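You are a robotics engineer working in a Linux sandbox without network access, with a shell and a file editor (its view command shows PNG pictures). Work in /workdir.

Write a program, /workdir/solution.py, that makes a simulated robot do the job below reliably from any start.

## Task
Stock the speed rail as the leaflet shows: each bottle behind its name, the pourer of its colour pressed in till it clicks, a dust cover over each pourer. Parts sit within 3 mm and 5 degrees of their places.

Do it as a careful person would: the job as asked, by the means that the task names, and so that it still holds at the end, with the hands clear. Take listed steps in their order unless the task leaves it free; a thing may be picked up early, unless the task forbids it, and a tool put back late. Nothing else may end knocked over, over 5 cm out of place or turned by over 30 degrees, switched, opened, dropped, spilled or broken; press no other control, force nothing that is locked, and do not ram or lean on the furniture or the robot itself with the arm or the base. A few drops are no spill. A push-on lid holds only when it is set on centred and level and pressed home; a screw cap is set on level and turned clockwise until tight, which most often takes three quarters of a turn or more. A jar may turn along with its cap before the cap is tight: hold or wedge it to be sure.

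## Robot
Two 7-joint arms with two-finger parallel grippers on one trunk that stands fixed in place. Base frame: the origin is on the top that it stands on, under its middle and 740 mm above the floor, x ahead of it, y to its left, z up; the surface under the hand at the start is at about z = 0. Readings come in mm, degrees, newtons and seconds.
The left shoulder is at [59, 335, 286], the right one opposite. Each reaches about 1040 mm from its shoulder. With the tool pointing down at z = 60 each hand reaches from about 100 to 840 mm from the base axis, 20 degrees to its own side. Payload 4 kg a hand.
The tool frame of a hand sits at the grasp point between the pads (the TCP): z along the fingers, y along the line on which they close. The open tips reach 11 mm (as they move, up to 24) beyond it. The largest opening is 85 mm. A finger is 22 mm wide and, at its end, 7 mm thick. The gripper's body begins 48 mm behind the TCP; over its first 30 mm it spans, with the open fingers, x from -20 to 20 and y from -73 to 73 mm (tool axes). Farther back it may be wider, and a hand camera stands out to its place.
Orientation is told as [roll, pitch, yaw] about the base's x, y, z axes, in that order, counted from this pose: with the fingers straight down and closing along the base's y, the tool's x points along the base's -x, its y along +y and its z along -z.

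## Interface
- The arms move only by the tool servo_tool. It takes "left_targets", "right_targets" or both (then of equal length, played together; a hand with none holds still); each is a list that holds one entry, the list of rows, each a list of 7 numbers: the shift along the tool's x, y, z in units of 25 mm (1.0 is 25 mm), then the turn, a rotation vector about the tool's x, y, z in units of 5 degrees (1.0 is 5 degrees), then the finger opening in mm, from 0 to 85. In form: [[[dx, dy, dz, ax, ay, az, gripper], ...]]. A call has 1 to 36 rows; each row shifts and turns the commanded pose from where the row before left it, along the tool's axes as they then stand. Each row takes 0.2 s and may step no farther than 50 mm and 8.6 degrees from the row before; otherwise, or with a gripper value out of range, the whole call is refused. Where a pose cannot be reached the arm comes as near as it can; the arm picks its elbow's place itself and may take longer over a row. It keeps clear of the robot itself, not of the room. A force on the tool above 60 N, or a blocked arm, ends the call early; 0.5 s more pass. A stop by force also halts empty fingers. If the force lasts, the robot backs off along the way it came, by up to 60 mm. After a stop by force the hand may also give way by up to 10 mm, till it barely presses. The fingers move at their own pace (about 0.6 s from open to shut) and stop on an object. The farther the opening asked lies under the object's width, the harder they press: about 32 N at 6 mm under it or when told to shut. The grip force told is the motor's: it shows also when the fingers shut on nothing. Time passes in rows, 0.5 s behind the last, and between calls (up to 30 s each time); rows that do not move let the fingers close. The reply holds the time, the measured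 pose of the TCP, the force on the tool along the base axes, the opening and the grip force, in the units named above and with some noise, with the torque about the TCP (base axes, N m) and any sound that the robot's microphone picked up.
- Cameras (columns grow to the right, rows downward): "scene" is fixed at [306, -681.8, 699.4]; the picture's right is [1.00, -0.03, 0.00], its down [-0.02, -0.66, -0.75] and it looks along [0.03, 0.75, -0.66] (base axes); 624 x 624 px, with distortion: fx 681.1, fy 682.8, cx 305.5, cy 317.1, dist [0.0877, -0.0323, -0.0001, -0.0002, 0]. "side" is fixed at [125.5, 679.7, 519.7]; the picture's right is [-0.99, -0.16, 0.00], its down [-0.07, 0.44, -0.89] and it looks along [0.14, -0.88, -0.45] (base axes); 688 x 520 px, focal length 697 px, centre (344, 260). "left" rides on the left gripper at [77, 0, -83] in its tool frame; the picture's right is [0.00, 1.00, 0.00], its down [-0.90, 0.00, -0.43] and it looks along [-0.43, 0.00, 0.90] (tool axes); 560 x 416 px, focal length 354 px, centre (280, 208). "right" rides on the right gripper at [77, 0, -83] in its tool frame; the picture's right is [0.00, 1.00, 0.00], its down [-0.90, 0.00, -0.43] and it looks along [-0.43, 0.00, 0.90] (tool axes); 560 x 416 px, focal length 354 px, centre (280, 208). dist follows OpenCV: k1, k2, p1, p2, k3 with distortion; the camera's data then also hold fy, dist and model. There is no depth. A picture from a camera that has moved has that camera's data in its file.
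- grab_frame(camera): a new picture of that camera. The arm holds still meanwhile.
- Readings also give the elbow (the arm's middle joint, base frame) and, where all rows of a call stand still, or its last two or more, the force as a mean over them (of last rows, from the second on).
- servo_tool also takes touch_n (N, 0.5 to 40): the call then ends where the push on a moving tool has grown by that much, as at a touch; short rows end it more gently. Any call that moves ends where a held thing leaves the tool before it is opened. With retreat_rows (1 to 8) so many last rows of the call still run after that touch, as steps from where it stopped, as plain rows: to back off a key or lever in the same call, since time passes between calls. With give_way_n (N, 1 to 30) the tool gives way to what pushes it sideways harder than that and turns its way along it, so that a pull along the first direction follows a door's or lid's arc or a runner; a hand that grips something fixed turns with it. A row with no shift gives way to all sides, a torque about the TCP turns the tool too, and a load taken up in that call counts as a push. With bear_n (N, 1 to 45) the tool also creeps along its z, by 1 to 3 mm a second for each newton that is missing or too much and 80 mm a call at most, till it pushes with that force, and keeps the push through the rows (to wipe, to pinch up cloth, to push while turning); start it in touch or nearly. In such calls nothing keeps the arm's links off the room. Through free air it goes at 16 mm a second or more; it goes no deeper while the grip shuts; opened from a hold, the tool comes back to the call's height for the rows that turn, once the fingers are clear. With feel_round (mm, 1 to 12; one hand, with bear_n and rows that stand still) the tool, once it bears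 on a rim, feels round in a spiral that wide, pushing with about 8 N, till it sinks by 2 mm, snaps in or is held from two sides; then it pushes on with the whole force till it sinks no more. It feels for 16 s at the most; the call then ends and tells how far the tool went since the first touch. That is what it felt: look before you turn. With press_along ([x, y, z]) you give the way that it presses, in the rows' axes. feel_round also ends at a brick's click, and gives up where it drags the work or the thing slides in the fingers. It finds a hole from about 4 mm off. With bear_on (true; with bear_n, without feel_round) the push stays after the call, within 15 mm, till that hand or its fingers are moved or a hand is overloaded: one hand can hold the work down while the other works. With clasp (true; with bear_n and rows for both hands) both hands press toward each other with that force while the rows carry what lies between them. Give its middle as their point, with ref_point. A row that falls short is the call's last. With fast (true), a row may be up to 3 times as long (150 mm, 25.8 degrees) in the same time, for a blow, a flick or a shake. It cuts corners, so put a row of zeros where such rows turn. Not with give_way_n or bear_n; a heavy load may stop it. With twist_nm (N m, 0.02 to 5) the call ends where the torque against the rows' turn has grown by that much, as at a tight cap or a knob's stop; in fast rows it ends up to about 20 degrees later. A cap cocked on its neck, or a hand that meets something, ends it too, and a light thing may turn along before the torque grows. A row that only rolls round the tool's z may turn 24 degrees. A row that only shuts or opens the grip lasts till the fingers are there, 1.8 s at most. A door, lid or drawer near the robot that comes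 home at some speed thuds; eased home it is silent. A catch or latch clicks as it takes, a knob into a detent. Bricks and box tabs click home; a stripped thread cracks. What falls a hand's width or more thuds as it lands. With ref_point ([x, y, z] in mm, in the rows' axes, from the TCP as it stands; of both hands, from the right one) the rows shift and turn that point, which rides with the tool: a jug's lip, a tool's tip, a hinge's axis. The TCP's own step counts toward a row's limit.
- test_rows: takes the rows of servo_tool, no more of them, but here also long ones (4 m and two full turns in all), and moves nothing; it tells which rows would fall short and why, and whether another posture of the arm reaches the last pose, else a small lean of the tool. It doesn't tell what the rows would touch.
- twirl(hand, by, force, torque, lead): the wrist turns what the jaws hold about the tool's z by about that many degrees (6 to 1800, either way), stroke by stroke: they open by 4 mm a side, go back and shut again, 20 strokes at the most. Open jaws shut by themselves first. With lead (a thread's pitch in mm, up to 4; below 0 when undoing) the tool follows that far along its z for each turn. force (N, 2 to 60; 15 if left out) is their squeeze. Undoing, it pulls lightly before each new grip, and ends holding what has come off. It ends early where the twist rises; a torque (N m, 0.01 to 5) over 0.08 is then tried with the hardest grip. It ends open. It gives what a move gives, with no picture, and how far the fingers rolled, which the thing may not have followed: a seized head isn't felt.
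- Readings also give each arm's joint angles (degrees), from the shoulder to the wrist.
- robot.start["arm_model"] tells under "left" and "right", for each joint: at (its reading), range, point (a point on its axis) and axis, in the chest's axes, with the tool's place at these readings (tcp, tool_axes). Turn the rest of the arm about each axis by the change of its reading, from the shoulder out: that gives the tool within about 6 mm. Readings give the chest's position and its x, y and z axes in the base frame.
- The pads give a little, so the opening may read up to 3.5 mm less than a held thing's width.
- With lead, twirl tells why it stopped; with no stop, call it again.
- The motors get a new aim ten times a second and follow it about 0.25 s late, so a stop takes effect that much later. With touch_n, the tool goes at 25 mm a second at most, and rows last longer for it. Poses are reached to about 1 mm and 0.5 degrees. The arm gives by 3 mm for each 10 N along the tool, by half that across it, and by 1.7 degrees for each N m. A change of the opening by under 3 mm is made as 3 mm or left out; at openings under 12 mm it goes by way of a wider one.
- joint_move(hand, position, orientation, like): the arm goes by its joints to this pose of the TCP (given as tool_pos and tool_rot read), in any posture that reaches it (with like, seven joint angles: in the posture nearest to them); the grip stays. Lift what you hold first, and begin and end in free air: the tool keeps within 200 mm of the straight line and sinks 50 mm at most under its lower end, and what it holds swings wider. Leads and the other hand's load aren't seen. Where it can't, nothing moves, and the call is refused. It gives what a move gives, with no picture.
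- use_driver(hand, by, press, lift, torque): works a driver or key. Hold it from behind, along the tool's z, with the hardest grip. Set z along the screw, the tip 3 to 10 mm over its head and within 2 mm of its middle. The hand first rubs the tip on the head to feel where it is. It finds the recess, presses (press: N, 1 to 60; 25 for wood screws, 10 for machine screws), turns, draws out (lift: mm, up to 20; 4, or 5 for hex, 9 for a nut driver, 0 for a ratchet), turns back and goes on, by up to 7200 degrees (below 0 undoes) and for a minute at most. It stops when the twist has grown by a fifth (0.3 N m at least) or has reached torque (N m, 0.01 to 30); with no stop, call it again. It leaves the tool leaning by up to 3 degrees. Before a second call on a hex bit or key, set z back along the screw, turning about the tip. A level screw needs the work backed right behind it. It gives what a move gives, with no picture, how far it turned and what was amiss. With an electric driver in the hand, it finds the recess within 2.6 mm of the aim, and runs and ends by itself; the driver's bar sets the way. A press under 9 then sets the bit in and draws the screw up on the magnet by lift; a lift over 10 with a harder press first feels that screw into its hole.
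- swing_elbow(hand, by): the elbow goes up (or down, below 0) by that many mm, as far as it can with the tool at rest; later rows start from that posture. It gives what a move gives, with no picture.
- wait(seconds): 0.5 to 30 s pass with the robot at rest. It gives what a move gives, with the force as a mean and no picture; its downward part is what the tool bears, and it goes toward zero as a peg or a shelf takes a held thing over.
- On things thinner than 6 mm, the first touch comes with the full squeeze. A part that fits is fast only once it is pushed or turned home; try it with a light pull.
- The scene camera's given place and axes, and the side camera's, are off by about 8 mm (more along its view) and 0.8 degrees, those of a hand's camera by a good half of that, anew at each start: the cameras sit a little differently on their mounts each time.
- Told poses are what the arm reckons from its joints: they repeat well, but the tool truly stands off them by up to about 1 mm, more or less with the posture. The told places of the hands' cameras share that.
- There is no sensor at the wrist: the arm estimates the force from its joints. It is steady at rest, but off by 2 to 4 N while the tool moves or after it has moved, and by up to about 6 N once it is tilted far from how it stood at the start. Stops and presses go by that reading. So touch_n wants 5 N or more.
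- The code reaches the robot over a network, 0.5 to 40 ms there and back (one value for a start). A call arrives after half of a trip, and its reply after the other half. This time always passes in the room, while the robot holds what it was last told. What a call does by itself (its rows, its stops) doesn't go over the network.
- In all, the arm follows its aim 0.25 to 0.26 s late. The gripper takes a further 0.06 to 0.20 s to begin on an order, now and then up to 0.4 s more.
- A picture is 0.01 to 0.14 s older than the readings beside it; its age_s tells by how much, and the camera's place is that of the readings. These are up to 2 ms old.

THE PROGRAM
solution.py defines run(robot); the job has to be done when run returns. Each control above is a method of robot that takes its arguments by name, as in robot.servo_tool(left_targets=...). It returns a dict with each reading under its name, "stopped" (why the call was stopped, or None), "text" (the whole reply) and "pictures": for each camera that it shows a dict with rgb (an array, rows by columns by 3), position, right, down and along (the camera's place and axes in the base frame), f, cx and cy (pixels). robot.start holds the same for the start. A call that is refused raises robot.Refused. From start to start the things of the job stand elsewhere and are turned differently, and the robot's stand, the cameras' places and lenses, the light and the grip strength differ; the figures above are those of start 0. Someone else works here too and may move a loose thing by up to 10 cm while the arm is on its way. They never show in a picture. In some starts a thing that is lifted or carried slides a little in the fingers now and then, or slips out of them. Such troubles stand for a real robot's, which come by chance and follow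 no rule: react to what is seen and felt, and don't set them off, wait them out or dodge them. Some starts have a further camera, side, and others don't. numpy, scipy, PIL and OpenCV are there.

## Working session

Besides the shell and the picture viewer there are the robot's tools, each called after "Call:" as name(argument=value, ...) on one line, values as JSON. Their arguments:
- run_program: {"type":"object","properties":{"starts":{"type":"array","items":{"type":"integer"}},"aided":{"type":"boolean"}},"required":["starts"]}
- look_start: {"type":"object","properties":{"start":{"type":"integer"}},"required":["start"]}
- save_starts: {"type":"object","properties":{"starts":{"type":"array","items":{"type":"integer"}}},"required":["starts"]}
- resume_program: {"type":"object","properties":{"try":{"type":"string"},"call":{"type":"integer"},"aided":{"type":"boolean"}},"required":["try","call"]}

Start 0 reads:
t: 0.0
left_tool_pos: [425.8, 173.8, 301.1]
left_tool_rot: [0.0, 0.0, 0.0]
left_wrist_force: [0.0, 0.0, 0.0]
left_torque: [0.0, 0.0, 0.0]
left_width: 85.1
left_finger_force: 0.1
left_joint angles: [-5.5, 16.7, -37.6, 91.7, 10.5, 75.2, 146.3]
left_elbow: [176.0, 347.9, 690.0]
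right_tool_pos: [470.0, -273.1, 344.5]
right_tool_rot: [0.0, -0.1, -0.1]
right_wrist_force: [0.0, 0.0, 0.0]
right_torque: [0.0, 0.0, 0.0]
right_width: 85.1
right_finger_force: 0.0
right_joint angles: [-37.2, 30.6, -75.8, 81.8, 29.6, 89.9, 143.5]
right_elbow: [220.2, -464.0, 651.1]
chest position: [-0.0, 0.1, 285.7]
chest axes: [[1.0, -0.0002, 0.0], [0.0002, 1.0, 0.0], [0.0, 0.0, 1.0]]
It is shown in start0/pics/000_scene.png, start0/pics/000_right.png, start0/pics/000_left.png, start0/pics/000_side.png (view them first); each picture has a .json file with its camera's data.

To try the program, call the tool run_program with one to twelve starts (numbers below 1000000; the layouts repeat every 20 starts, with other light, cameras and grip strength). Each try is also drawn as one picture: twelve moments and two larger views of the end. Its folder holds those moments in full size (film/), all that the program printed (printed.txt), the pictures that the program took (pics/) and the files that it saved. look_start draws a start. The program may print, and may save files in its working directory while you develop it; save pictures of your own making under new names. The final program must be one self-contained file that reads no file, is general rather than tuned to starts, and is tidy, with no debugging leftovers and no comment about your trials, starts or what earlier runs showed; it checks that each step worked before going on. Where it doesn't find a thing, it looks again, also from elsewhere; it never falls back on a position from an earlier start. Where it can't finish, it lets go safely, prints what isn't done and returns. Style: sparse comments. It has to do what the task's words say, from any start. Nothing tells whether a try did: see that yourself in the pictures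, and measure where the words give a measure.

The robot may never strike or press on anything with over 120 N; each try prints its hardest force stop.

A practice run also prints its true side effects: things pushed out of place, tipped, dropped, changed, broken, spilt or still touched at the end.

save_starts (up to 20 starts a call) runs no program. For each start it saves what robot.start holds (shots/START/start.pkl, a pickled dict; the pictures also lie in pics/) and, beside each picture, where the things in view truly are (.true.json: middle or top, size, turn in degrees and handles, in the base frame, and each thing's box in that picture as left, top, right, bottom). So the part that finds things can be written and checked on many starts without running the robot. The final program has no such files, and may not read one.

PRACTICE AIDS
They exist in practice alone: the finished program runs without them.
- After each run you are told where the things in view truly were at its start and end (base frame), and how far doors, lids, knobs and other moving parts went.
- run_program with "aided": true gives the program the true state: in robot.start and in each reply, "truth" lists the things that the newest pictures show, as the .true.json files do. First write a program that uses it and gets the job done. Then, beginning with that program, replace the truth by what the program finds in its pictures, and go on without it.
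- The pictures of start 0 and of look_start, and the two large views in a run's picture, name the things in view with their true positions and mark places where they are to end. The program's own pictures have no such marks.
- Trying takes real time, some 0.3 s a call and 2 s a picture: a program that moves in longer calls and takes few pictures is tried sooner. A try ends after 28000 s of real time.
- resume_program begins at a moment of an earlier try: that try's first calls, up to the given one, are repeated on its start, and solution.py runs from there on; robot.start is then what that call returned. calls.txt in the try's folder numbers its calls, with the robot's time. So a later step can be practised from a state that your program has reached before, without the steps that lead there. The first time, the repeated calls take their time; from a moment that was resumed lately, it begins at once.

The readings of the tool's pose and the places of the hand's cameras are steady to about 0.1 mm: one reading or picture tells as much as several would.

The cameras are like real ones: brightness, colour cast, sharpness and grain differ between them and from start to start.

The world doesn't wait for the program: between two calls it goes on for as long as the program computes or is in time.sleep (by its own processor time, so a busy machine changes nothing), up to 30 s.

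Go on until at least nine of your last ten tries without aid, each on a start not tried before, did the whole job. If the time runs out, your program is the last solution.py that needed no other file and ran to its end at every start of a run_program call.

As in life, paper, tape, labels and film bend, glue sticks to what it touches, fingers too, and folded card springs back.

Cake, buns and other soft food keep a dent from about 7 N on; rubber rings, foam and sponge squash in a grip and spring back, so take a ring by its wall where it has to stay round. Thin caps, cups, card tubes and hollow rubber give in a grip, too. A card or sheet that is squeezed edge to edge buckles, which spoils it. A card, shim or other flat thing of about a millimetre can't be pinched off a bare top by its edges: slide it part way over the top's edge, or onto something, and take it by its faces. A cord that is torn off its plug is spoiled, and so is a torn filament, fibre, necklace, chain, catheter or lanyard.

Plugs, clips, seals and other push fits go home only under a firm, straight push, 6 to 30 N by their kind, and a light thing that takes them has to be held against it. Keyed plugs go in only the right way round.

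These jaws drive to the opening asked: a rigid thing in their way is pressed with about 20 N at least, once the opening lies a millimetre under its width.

```bash
cd /workdir; ls -laR . | head -60; cat start0/pics/*.json; nproc; free -g; python3 -V; pip list 2>/dev/null
```

```text
.:
total 16
drwxr-xr-x  4 agent agent 4096 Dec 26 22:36 .
drwxr-xr-x 22 root  root  4096 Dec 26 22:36 ..
drwxr-xr-x  2 agent agent 4096 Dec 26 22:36 pics
drwxr-xr-x  3 agent agent 4096 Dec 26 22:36 start0

./pics:
total 8
drwxr-xr-x 2 agent agent 4096 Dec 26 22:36 .
drwxr-xr-x 4 agent agent 4096 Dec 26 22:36 ..

./start0:
total 12
drwxr-xr-x 3 agent agent 4096 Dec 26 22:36 .
drwxr-xr-x 4 agent agent 4096 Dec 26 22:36 ..
drwxr-xr-x 2 agent agent 4096 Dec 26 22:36 pics

./start0/pics:
total 1740
drwxr-xr-x 2 agent agent   4096 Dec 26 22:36 .
drwxr-xr-x 3 agent agent   4096 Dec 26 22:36 ..
-rw-r--r-- 1 agent agent    187 Jan  1  1970 000_left.json
-rw-r--r-- 1 agent agent 304198 Jan  1  1970 000_left.png
-rw-r--r-- 1 agent agent    192 Jan  1  1970 000_right.json
-rw-r--r-- 1 agent agent 268855 Jan  1  1970 000_right.png
-rw-r--r-- 1 agent agent    274 Jan  1  1970 000_scene.json
-rw-r--r-- 1 agent agent 627509 Jan  1  1970 000_scene.png
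-rw-r--r-- 1 agent agent    195 Jan  1  1970 000_side.json
-rw-r--r-- 1 agent agent 547050 Jan  1  1970 000_side.png
{"position": [348.5, 172.9, 383.9], "right": [-0.0002, 1.0, 0.0], "down": [0.903, 0.0003, 0.4297], "along": [0.4297, 0.0001, -0.903], "f": 354.4, "cx": 280.0, "cy": 208.0, "age_s": 0.032}{"position": [393.2, -272.6, 427.1], "right": [0.0017, 1.0, 0.0004], "down": [0.9024, -0.0018, 0.431], "along": [0.431, -0.0003, -0.9024], "f": 354.4, "cx": 280.0, "cy": 208.0, "age_s": 0.016}{"position": [306.0, -681.8, 699.4], "right": [0.9994, -0.0335, 0.0], "down": [-0.022, -0.657, -0.7536], "along": [0.0252, 0.7532, -0.6573], "f": 681.1, "cx": 305.5, "cy": 317.1, "fy": 682.8, "dist": [0.0877, -0.0323, -0.0001, -0.0002, 0], "model": "radial", "age_s": 0.045}{"position": [125.5, 679.7, 519.7], "right": [-0.9879, -0.1552, 0.0], "down": [-0.0695, 0.4425, -0.8941], "along": [0.1388, -0.8832, -0.4479], "f": 697.3, "cx": 344.0, "cy": 260.0, "age_s": 0.06}2
               total        used        free      shared  buff/cache   available
Mem:               3           0           3           0           0           3
Swap:              0           0           0
Python 3.13.15
```

View /workdir/start0/pics/000_scene.png

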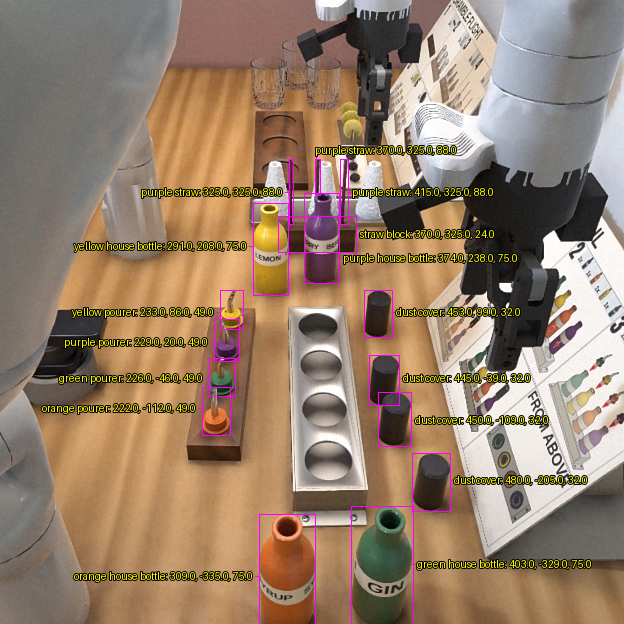

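View /workdir/start0/pics/000_right.png

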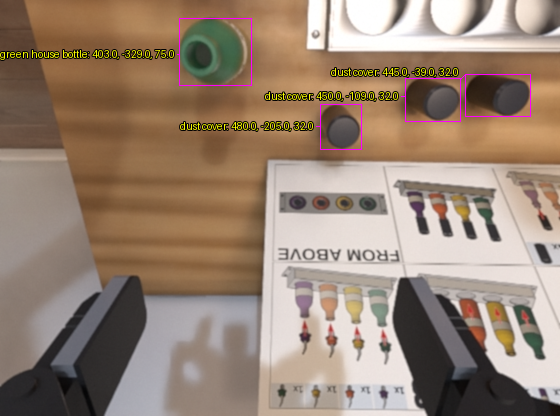

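View /workdir/start0/pics/000_left.png

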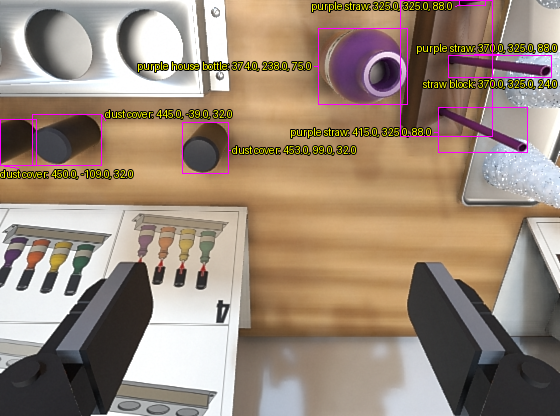

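View /workdir/start0/pics/000_side.png

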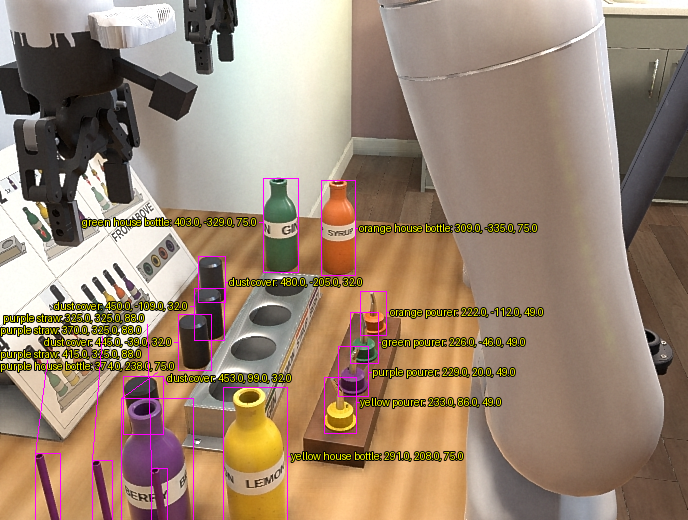

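Call:
save_starts(starts=[0,1,2,3,4,5,6,7,8,9,10,11,12,13,14,15,16,17,18,19])

```text
shots/0: start.pkl, pics/000_scene.true.json, pics/000_right.true.json, pics/000_left.true.json, pics/000_side.true.json
shots/1: start.pkl, pics/000_scene.true.json, pics/000_right.true.json, pics/000_left.true.json, pics/000_side.true.json
shots/2: start.pkl, pics/000_scene.true.json, pics/000_right.true.json, pics/000_left.true.json, pics/000_side.true.json
shots/3: start.pkl, pics/000_scene.true.json, pics/000_right.true.json, pics/000_left.true.json, pics/000_side.true.json
shots/4: start.pkl, pics/000_scene.true.json, pics/000_right.true.json, pics/000_left.true.json, pics/000_side.true.json
shots/5: start.pkl, pics/000_scene.true.json, pics/000_right.true.json, pics/000_left.true.json, pics/000_side.true.json
shots/6: start.pkl, pics/000_scene.true.json, pics/000_right.true.json, pics/000_left.true.json, pics/000_side.true.json
shots/7: start.pkl, pics/000_scene.true.json, pics/000_right.true.json, pics/000_left.true.json, pics/000_side.true.json
shots/8: start.pkl, pics/000_scene.true.json, pics/000_right.true.json, pics/000_left.true.json, pics/000_side.true.json
shots/9: start.pkl, pics/000_scene.true.json, pics/000_right.true.json, pics/000_left.true.json, pics/000_side.true.json
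shots/10: start.pkl, pics/000_scene.true.json, pics/000_right.true.json, pics/000_left.true.json, pics/000_side.true.json
shots/11: start.pkl, pics/000_scene.true.json, pics/000_right.true.json, pics/000_left.true.json, pics/000_side.true.json
shots/12: start.pkl, pics/000_scene.true.json, pics/000_right.true.json, pics/000_left.true.json, pics/000_side.true.json
shots/13: start.pkl, pics/000_scene.true.json, pics/000_right.true.json, pics/000_left.true.json, pics/000_side.true.json
shots/14: start.pkl, pics/000_scene.true.json, pics/000_right.true.json, pics/000_left.true.json, pics/000_side.true.json
shots/15: start.pkl, pics/000_scene.true.json, pics/000_right.true.json, pics/000_left.true.json, pics/000_side.true.json
shots/16: start.pkl, pics/000_scene.true.json, pics/000_right.true.json, pics/000_left.true.json, pics/000_side.true.json
shots/17: start.pkl, pics/000_scene.true.json, pics/000_right.true.json, pics/000_left.true.json, pics/000_side.true.json
shots/18: start.pkl, pics/000_scene.true.json, pics/000_right.true.json, pics/000_left.true.json, pics/000_side.true.json
shots/19: start.pkl, pics/000_scene.true.json, pics/000_right.true.json, pics/000_left.true.json, pics/000_side.true.json
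```

```bash
cd /workdir; ls -R shots/0; for f in shots/0/pics/*.true.json; do echo $f; cat $f; echo; done; python3 -c "
import pickle
d=pickle.load(open('shots/0/start.pkl','rb'))
for k,v in d.items():
    if k=='pictures':
        for c,p in v.items(): print(c,{a:(b.shape if hasattr(b,'shape') else b) for a,b in p.items()})
    else: print(k,repr(v))
"; python3 -c "import cv2,numpy,scipy,PIL;print(cv2.__version__,numpy.__version__,scipy.__version__,PIL.__version__)"; python3 -c "import matplotlib"; python3 -c "import torch"; python3 -c "import sklearn"; which gcc cc g++
```

```text
shots/0:
pics
start.pkl

shots/0/pics:
000_left.json
000_left.png
000_left.true.json
000_right.json
000_right.png
000_right.true.json
000_scene.json
000_scene.png
000_scene.true.json
000_side.json
000_side.png
000_side.true.json
shots/0/pics/000_left.true.json
{"time_s": 0.0, "things": [{"name": "green house bottle", "centre": [403.0, -329.0, 75.0], "size": [54.0, 54.0, 150.0], "yaw": -120.0, "tilt": 0, "foot_top_z": [0.0, 150.0]}, {"name": "dust cover", "centre": [453.0, 99.0, 32.0], "size": [36.0, 36.0, 64.0], "yaw": -67.0, "tilt": 0, "foot_top_z": [0.0, 64.0], "box": [182, 122, 228, 173]}, {"name": "yellow house bottle", "centre": [291.0, 208.0, 75.0], "size": [54.0, 54.0, 150.0], "yaw": -131.0, "tilt": 0, "foot_top_z": [0.0, 150.0]}, {"name": "dust cover", "centre": [445.0, -39.0, 32.0], "size": [36.0, 36.0, 64.0], "yaw": -82.0, "tilt": 0, "foot_top_z": [0.0, 64.0], "box": [32, 114, 101, 165]}, {"name": "orange house bottle", "centre": [309.0, -335.0, 75.0], "size": [54.0, 54.0, 150.0], "yaw": 83.0, "tilt": 0, "foot_top_z": [0.0, 150.0]}, {"name": "dust cover", "centre": [450.0, -109.0, 32.0], "size": [36.0, 36.0, 64.0], "yaw": -112.0, "tilt": 0, "foot_top_z": [0.0, 64.0], "box": [0, 119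, 36, 165]}, {"name": "purple house bottle", "centre": [374.0, 238.0, 75.0], "size": [54.0, 54.0, 150.0], "yaw": -179.0, "tilt": 0, "foot_top_z": [0.0, 150.0], "box": [318, 28, 407, 104]}, {"name": "dust cover", "centre": [480.0, -205.0, 32.0], "size": [36.0, 36.0, 64.0], "yaw": -108.0, "tilt": 0, "foot_top_z": [0.0, 64.0]}, {"name": "green pourer", "centre": [226.0, -46.0, 49.0], "size": [35.0, 35.0, 82.0], "yaw": -53.0, "tilt": 0, "foot_top_z": [8.0, 90.0]}, {"name": "yellow pourer", "centre": [233.0, 86.0, 49.0], "size": [35.0, 35.0, 82.0], "yaw": 12.0, "tilt": 0, "foot_top_z": [8.0, 90.0]}, {"name": "orange pourer", "centre": [222.0, -112.0, 49.0], "size": [35.0, 35.0, 82.0], "yaw": 77.0, "tilt": 0, "foot_top_z": [8.0, 90.0]}, {"name": "purple pourer", "centre": [229.0, 20.0, 49.0], "size": [35.0, 35.0, 82.0], "yaw": 142.0, "tilt": 0, "foot_top_z": [8.0, 90.0]}, {"name": "purple straw", "centre": [415.0, 325.0, 88.0], "size": [6.0, 6.0, 160.0], "yaw": -90.0, "tilt": 0, "foot_top_z": [8.0, 168.0], "box": [438, 107, 527, 152]}, {"name": "purple straw", "centre": [370.0, 325.0, 88.0], "size": [6.0, 6.0, 160.0], "yaw": -90.0, "tilt": 0, "foot_top_z": [8.0, 168.0], "box": [448, 55, 551, 77]}, {"name": "purple straw", "centre": [325.0, 325.0, 88.0], "size": [6.0, 6.0, 160.0], "yaw": -90.0, "tilt": 0, "foot_top_z": [8.0, 168.0], "box": [459, 0, 485, 5]}, {"name": "straw block", "centre": [370.0, 325.0, 24.0], "size": [135.0, 45.0, 48.0], "yaw": 0.0, "tilt": 0, "foot_top_z": [0.0, 48.0], "box": [400, 0, 492, 136]}]}
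shots/0/pics/000_right.true.json
{"time_s": 0.0, "things": [{"name": "green house bottle", "centre": [403.0, -329.0, 75.0], "size": [54.0, 54.0, 150.0], "yaw": -120.0, "tilt": 0, "foot_top_z": [0.0, 150.0], "box": [179, 18, 251, 85]}, {"name": "dust cover", "centre": [453.0, 99.0, 32.0], "size": [36.0, 36.0, 64.0], "yaw": -67.0, "tilt": 0, "foot_top_z": [0.0, 64.0]}, {"name": "yellow house bottle", "centre": [291.0, 208.0, 75.0], "size": [54.0, 54.0, 150.0], "yaw": -131.0, "tilt": 0, "foot_top_z": [0.0, 150.0]}, {"name": "dust cover", "centre": [445.0, -39.0, 32.0], "size": [36.0, 36.0, 64.0], "yaw": -82.0, "tilt": 0, "foot_top_z": [0.0, 64.0], "box": [465, 74, 530, 116]}, {"name": "orange house bottle", "centre": [309.0, -335.0, 75.0], "size": [54.0, 54.0, 150.0], "yaw": 83.0, "tilt": 0, "foot_top_z": [0.0, 150.0]}, {"name": "dust cover", "centre": [450.0, -109.0, 32.0], "size": [36.0, 36.0, 64.0], "yaw": -112.0, "tilt": 0, "foot_top_z": [0.0, 64.0], "box": [405, 78, 460, 121]}, {"name": "purple house bottle", "centre": [374.0, 238.0, 75.0], "size": [54.0, 54.0, 150.0], "yaw": -179.0, "tilt": 0, "foot_top_z": [0.0, 150.0]}, {"name": "dust cover", "centre": [480.0, -205.0, 32.0], "size": [36.0, 36.0, 64.0], "yaw": -108.0, "tilt": 0, "foot_top_z": [0.0, 64.0], "box": [320, 104, 361, 149]}, {"name": "green pourer", "centre": [226.0, -46.0, 49.0], "size": [35.0, 35.0, 82.0], "yaw": -53.0, "tilt": 0, "foot_top_z": [8.0, 90.0]}, {"name": "yellow pourer", "centre": [233.0, 86.0, 49.0], "size": [35.0, 35.0, 82.0], "yaw": 12.0, "tilt": 0, "foot_top_z": [8.0, 90.0]}, {"name": "orange pourer", "centre": [222.0, -112.0, 49.0], "size": [35.0, 35.0, 82.0], "yaw": 77.0, "tilt": 0, "foot_top_z": [8.0, 90.0]}, {"name": "purple pourer", "centre": [229.0, 20.0, 49.0], "size": [35.0, 35.0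, 82.0], "yaw": 142.0, "tilt": 0, "foot_top_z": [8.0, 90.0]}, {"name": "purple straw", "centre": [415.0, 325.0, 88.0], "size": [6.0, 6.0, 160.0], "yaw": -90.0, "tilt": 0, "foot_top_z": [8.0, 168.0]}, {"name": "purple straw", "centre": [370.0, 325.0, 88.0], "size": [6.0, 6.0, 160.0], "yaw": -90.0, "tilt": 0, "foot_top_z": [8.0, 168.0]}, {"name": "purple straw", "centre": [325.0, 325.0, 88.0], "size": [6.0, 6.0, 160.0], "yaw": -90.0, "tilt": 0, "foot_top_z": [8.0, 168.0]}, {"name": "straw block", "centre": [370.0, 325.0, 24.0], "size": [135.0, 45.0, 48.0], "yaw": 0.0, "tilt": 0, "foot_top_z": [0.0, 48.0]}]}
shots/0/pics/000_scene.true.json
{"time_s": 0.0, "things": [{"name": "green house bottle", "centre": [403.0, -329.0, 75.0], "size": [54.0, 54.0, 150.0], "yaw": -120.0, "tilt": 0, "foot_top_z": [0.0, 150.0], "box": [351, 506, 413, 627]}, {"name": "dust cover", "centre": [453.0, 99.0, 32.0], "size": [36.0, 36.0, 64.0], "yaw": -67.0, "tilt": 0, "foot_top_z": [0.0, 64.0], "box": [364, 290, 392, 337]}, {"name": "yellow house bottle", "centre": [291.0, 208.0, 75.0], "size": [54.0, 54.0, 150.0], "yaw": -131.0, "tilt": 0, "foot_top_z": [0.0, 150.0], "box": [253, 203, 288, 295]}, {"name": "dust cover", "centre": [445.0, -39.0, 32.0], "size": [36.0, 36.0, 64.0], "yaw": -82.0, "tilt": 0, "foot_top_z": [0.0, 64.0], "box": [369, 355, 399, 405]}, {"name": "orange house bottle", "centre": [309.0, -335.0, 75.0], "size": [54.0, 54.0, 150.0], "yaw": 83.0, "tilt": 0, "foot_top_z": [0.0, 150.0], "box": [259, 514, 315, 634]}, {"name": "dust cover", "centre": [450.0, -109.0, 32.0], "size": [36.0, 36.0, 64.0], "yaw": -112.0, "tilt": 0, "foot_top_z": [0.0, 64.0], "box": [378, 392, 411, 446]}, {"name": "purple house bottle", "centre": [374.0, 238.0, 75.0], "size": [54.0, 54.0, 150.0], "yaw": -179.0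, "tilt": 0, "foot_top_z": [0.0, 150.0], "box": [304, 193, 339, 283]}, {"name": "dust cover", "centre": [480.0, -205.0, 32.0], "size": [36.0, 36.0, 64.0], "yaw": -108.0, "tilt": 0, "foot_top_z": [0.0, 64.0], "box": [412, 453, 450, 511]}, {"name": "green pourer", "centre": [226.0, -46.0, 49.0], "size": [35.0, 35.0, 82.0], "yaw": -53.0, "tilt": 0, "foot_top_z": [8.0, 90.0], "box": [209, 358, 235, 396]}, {"name": "yellow pourer", "centre": [233.0, 86.0, 49.0], "size": [35.0, 35.0, 82.0], "yaw": 12.0, "tilt": 0, "foot_top_z": [8.0, 90.0], "box": [220, 290, 243, 329]}, {"name": "orange pourer", "centre": [222.0, -112.0, 49.0], "size": [35.0, 35.0, 82.0], "yaw": 77.0, "tilt": 0, "foot_top_z": [8.0, 90.0], "box": [202, 387, 230, 435]}, {"name": "purple pourer", "centre": [229.0, 20.0, 49.0], "size": [35.0, 35.0, 82.0], "yaw": 142.0, "tilt": 0, "foot_top_z": [8.0, 90.0], "box": [214, 319, 239, 361]}, {"name": "purple straw", "centre": [415.0, 325.0, 88.0], "size": [6.0, 6.0, 160.0], "yaw": -90.0, "tilt": 0, "foot_top_z": [8.0, 168.0], "box": [340, 159, 348, 224]}, {"name": "purple straw", "centre": [370.0, 325.0, 88.0], "size": [6.0, 6.0, 160.0], "yaw": -90.0, "tilt": 0, "foot_top_z": [8.0, 168.0], "box": [315, 159, 320, 195]}, {"name": "purple straw", "centre": [325.0, 325.0, 88.0], "size": [6.0, 6.0, 160.0], "yaw": -90.0, "tilt": 0, "foot_top_z": [8.0, 168.0], "box": [289, 159, 293, 224]}, {"name": "straw block", "centre": [370.0, 325.0, 24.0], "size": [135.0, 45.0, 48.0], "yaw": 0.0, "tilt": 0, "foot_top_z": [0.0, 48.0], "box": [278, 216, 356, 252]}]}
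shots/0/pics/000_side.true.json
{"time_s": 0.0, "things": [{"name": "green house bottle", "centre": [403.0, -329.0, 75.0], "size": [54.0, 54.0, 150.0], "yaw": -120.0, "tilt": 0, "foot_top_z": [0.0, 150.0], "box": [263, 178, 298, 272]}, {"name": "dust cover", "centre": [453.0, 99.0, 32.0], "size": [36.0, 36.0, 64.0], "yaw": -67.0, "tilt": 0, "foot_top_z": [0.0, 64.0], "box": [123, 376, 163, 434]}, {"name": "yellow house bottle", "centre": [291.0, 208.0, 75.0], "size": [54.0, 54.0, 150.0], "yaw": -131.0, "tilt": 0, "foot_top_z": [0.0, 150.0], "box": [223, 387, 287, 520]}, {"name": "dust cover", "centre": [445.0, -39.0, 32.0], "size": [36.0, 36.0, 64.0], "yaw": -82.0, "tilt": 0, "foot_top_z": [0.0, 64.0], "box": [178, 314, 211, 370]}, {"name": "orange house bottle", "centre": [309.0, -335.0, 75.0], "size": [54.0, 54.0, 150.0], "yaw": 83.0, "tilt": 0, "foot_top_z": [0.0, 150.0], "box": [321, 180, 355, 275]}, {"name": "dust cover", "centre": [450.0, -109.0, 32.0], "size": [36.0, 36.0, 64.0], "yaw": -112.0, "tilt": 0, "foot_top_z": [0.0, 64.0], "box": [194, 288, 224, 340]}, {"name": "purple house bottle", "centre": [374.0, 238.0, 75.0], "size": [54.0, 54.0, 150.0], "yaw": -179.0, "tilt": 0, "foot_top_z": [0.0, 150.0], "box": [121, 398, 193, 520]}, {"name": "dust cover", "centre": [480.0, -205.0, 32.0], "size": [36.0, 36.0, 64.0], "yaw": -108.0, "tilt": 0, "foot_top_z": [0.0, 64.0], "box": [198, 256, 225, 302]}, {"name": "green pourer", "centre": [226.0, -46.0, 49.0], "size": [35.0, 35.0, 82.0], "yaw": -53.0, "tilt": 0, "foot_top_z": [8.0, 90.0], "box": [350, 312, 378, 363]}, {"name": "yellow pourer", "centre": [233.0, 86.0, 49.0], "size": [35.0, 35.0, 82.0], "yaw": 12.0, "tilt": 0, "foot_top_z": [8.0, 90.0], "box": [324, 377, 356, 433]}, {"name": "orange pourer", "centre": [222.0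, -112.0, 49.0], "size": [35.0, 35.0, 82.0], "yaw": 77.0, "tilt": 0, "foot_top_z": [8.0, 90.0], "box": [360, 291, 386, 335]}, {"name": "purple pourer", "centre": [229.0, 20.0, 49.0], "size": [35.0, 35.0, 82.0], "yaw": 142.0, "tilt": 0, "foot_top_z": [8.0, 90.0], "box": [338, 346, 368, 396]}, {"name": "purple straw", "centre": [415.0, 325.0, 88.0], "size": [6.0, 6.0, 160.0], "yaw": -90.0, "tilt": 0, "foot_top_z": [8.0, 168.0], "box": [35, 453, 60, 520]}, {"name": "purple straw", "centre": [370.0, 325.0, 88.0], "size": [6.0, 6.0, 160.0], "yaw": -90.0, "tilt": 0, "foot_top_z": [8.0, 168.0], "box": [92, 460, 112, 520]}, {"name": "purple straw", "centre": [325.0, 325.0, 88.0], "size": [6.0, 6.0, 160.0], "yaw": -90.0, "tilt": 0, "foot_top_z": [8.0, 168.0], "box": [151, 468, 167, 520]}, {"name": "straw block", "centre": [370.0, 325.0, 24.0], "size": [135.0, 45.0, 48.0], "yaw": 0.0, "tilt": 0, "foot_top_z": [0.0, 48.0]}]}
stopped None
text 't: 0.0\nleft_tool_pos: [425.8, 173.8, 301.1]\nleft_tool_rot: [0.0, 0.0, 0.0]\nleft_wrist_force: [0.0, 0.0, 0.0]\nleft_torque: [0.0, 0.0, 0.0]\nleft_width: 85.1\nleft_finger_force: 0.1\nleft_joint angles: [-5.5, 16.7, -37.6, 91.7, 10.5, 75.2, 146.3]\nleft_elbow: [176.0, 347.9, 690.0]\nright_tool_pos: [470.0, -273.1, 344.5]\nright_tool_rot: [0.0, -0.1, -0.1]\nright_wrist_force: [0.0, 0.0, 0.0]\nright_torque: [0.0, 0.0, 0.0]\nright_width: 85.1\nright_finger_force: 0.0\nright_joint angles: [-37.2, 30.6, -75.8, 81.8, 29.6, 89.9, 143.5]\nright_elbow: [220.2, -464.0, 651.1]\nchest position: [-0.0, 0.1, 285.7]\nchest axes: [[1.0, -0.0002, 0.0], [0.0002, 1.0, 0.0], [0.0, 0.0, 1.0]]'
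t 0.0
left_tool_pos [425.8, 173.8, 301.1]
left_tool_rot [0.0, 0.0, 0.0]
left_wrist_force [0.0, 0.0, 0.0]
left_torque [0.0, 0.0, 0.0]
left_width 85.1
left_finger_force 0.1
left_joint angles [-5.5, 16.7, -37.6, 91.7, 10.5, 75.2, 146.3]
left_elbow [176.0, 347.9, 690.0]
right_tool_pos [470.0, -273.1, 344.5]
right_tool_rot [0.0, -0.1, -0.1]
right_wrist_force [0.0, 0.0, 0.0]
right_torque [0.0, 0.0, 0.0]
right_width 85.1
right_finger_force 0.0
right_joint angles [-37.2, 30.6, -75.8, 81.8, 29.6, 89.9, 143.5]
right_elbow [220.2, -464.0, 651.1]
chest position [-0.0, 0.1, 285.7]
chest axes [[1.0, -0.0002, 0.0], [0.0002, 1.0, 0.0], [0.0, 0.0, 1.0]]
scene {'position': (3,), 'right': (3,), 'down': (3,), 'along': (3,), 'f': 681.1, 'cx': 305.5, 'cy': 317.1, 'fy': 682.8, 'dist': (5,), 'model': 'radial', 'age_s': 0.045, 'rgb': (624, 624, 3)}
right {'position': (3,), 'right': (3,), 'down': (3,), 'along': (3,), 'f': 354.4, 'cx': 280.0, 'cy': 208.0, 'age_s': 0.016, 'rgb': (416, 560, 3)}
left {'position': (3,), 'right': (3,), 'down': (3,), 'along': (3,), 'f': 354.4, 'cx': 280.0, 'cy': 208.0, 'age_s': 0.032, 'rgb': (416, 560, 3)}
side {'position': (3,), 'right': (3,), 'down': (3,), 'along': (3,), 'f': 697.3, 'cx': 344.0, 'cy': 260.0, 'age_s': 0.06, 'rgb': (520, 688, 3)}
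arm_model {'left': {'at': [-5.48, 16.72, -37.61, 91.66, 10.48, 75.18, 146.34], 'range': [[-175.0, 175.0], [-126.0, 126.0], [-175.0, 175.0], [2.0, 145.0], [-175.0, 175.0], [-117.0, 117.0], [-175.0, 175.0]], 'point': [[60.0, 330.0, -128.3], [59.5, 335.4, 0.0], [119.1, 347.5, 201.5], [176.2, 347.9, 404.1], [340.7, 230.8, 352.0], [425.9, 174.0, 324.9], [425.8, 173.8, 157.4]], 'axis': [[0.0, 0.0, -1.0], [-0.0955, 0.9954, 0.0], [0.2864, 0.0275, 0.9577], [0.5062, 0.8444, -0.1756], [0.8048, -0.5356, -0.2556], [0.5541, 0.8325, 0.0002], [0.0002, 0.0001, -1.0]], 'slides': [False, False, False, False, False, False, False], 'tcp': [425.8, 173.8, 15.4], 'tool_axes': [[-1.0, -0.0003, -0.0002], [-0.0003, 1.0, 0.0001], [0.0002, 0.0001, -1.0]]}, 'right': {'at': [-37.24, 30.58, -75.78, 81.82, 29.57, 89.85, 143.52], 'range': [[-175.0, 175.0], [-126.0, 126.0], [-175.0, 175.0], [2.0, 145.0], [-175.0, 175.0], [-117.0, 117.0], [-175.0, 175.0]], 'point': [[60.0, -330.0, -128.3], [56.7, -334.3, 0.0], [138.1, -404.1, 181.2], [220.0, -464.4, 365.4], [384.5, -336.3, 368.3], [469.7, -273.3, 368.2], [469.8, -273.1, 200.7]], 'axis': [[0.0, 0.0, 1.0], [0.6052, 0.7961, 0.0], [-0.405, 0.3079, -0.8609], [-0.5157, 0.7006, 0.4932], [-0.805, -0.5933, 0.0012], [-0.5933, 0.805, -0.0004], [-0.0014, -0.0005, 1.0]], 'slides': [False, False, False, False, False, False, False], 'tcp': [470.0, -273.0, 58.7], 'tool_axes': [[-1.0, 0.0016, -0.0014], [0.0016, 1.0, 0.0005], [0.0014, 0.0005, -1.0]]}}
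4.12.0 2.3.5 1.16.1 12.3.0Traceback (most recent call last):
  File "<string>", line 1, in <module>
    import matplotlib
ModuleNotFoundError: No module named 'matplotlib'
Traceback (most recent call last):
  File "<string>", line 1, in <module>
    import torch
ModuleNotFoundError: No module named 'torch'
Traceback (most recent call last):
  File "<string>", line 1, in <module>
    import sklearn
ModuleNotFoundError: No module named 'sklearn'
which: no gcc in (/usr/local/sbin:/usr/local/bin:/usr/sbin:/usr/bin:/sbin:/bin)
which: no cc in (/usr/local/sbin:/usr/local/bin:/usr/sbin:/usr/bin:/sbin:/bin)
which: no g++ in (/usr/local/sbin:/usr/local/bin:/usr/sbin:/usr/bin:/sbin:/bin)
```

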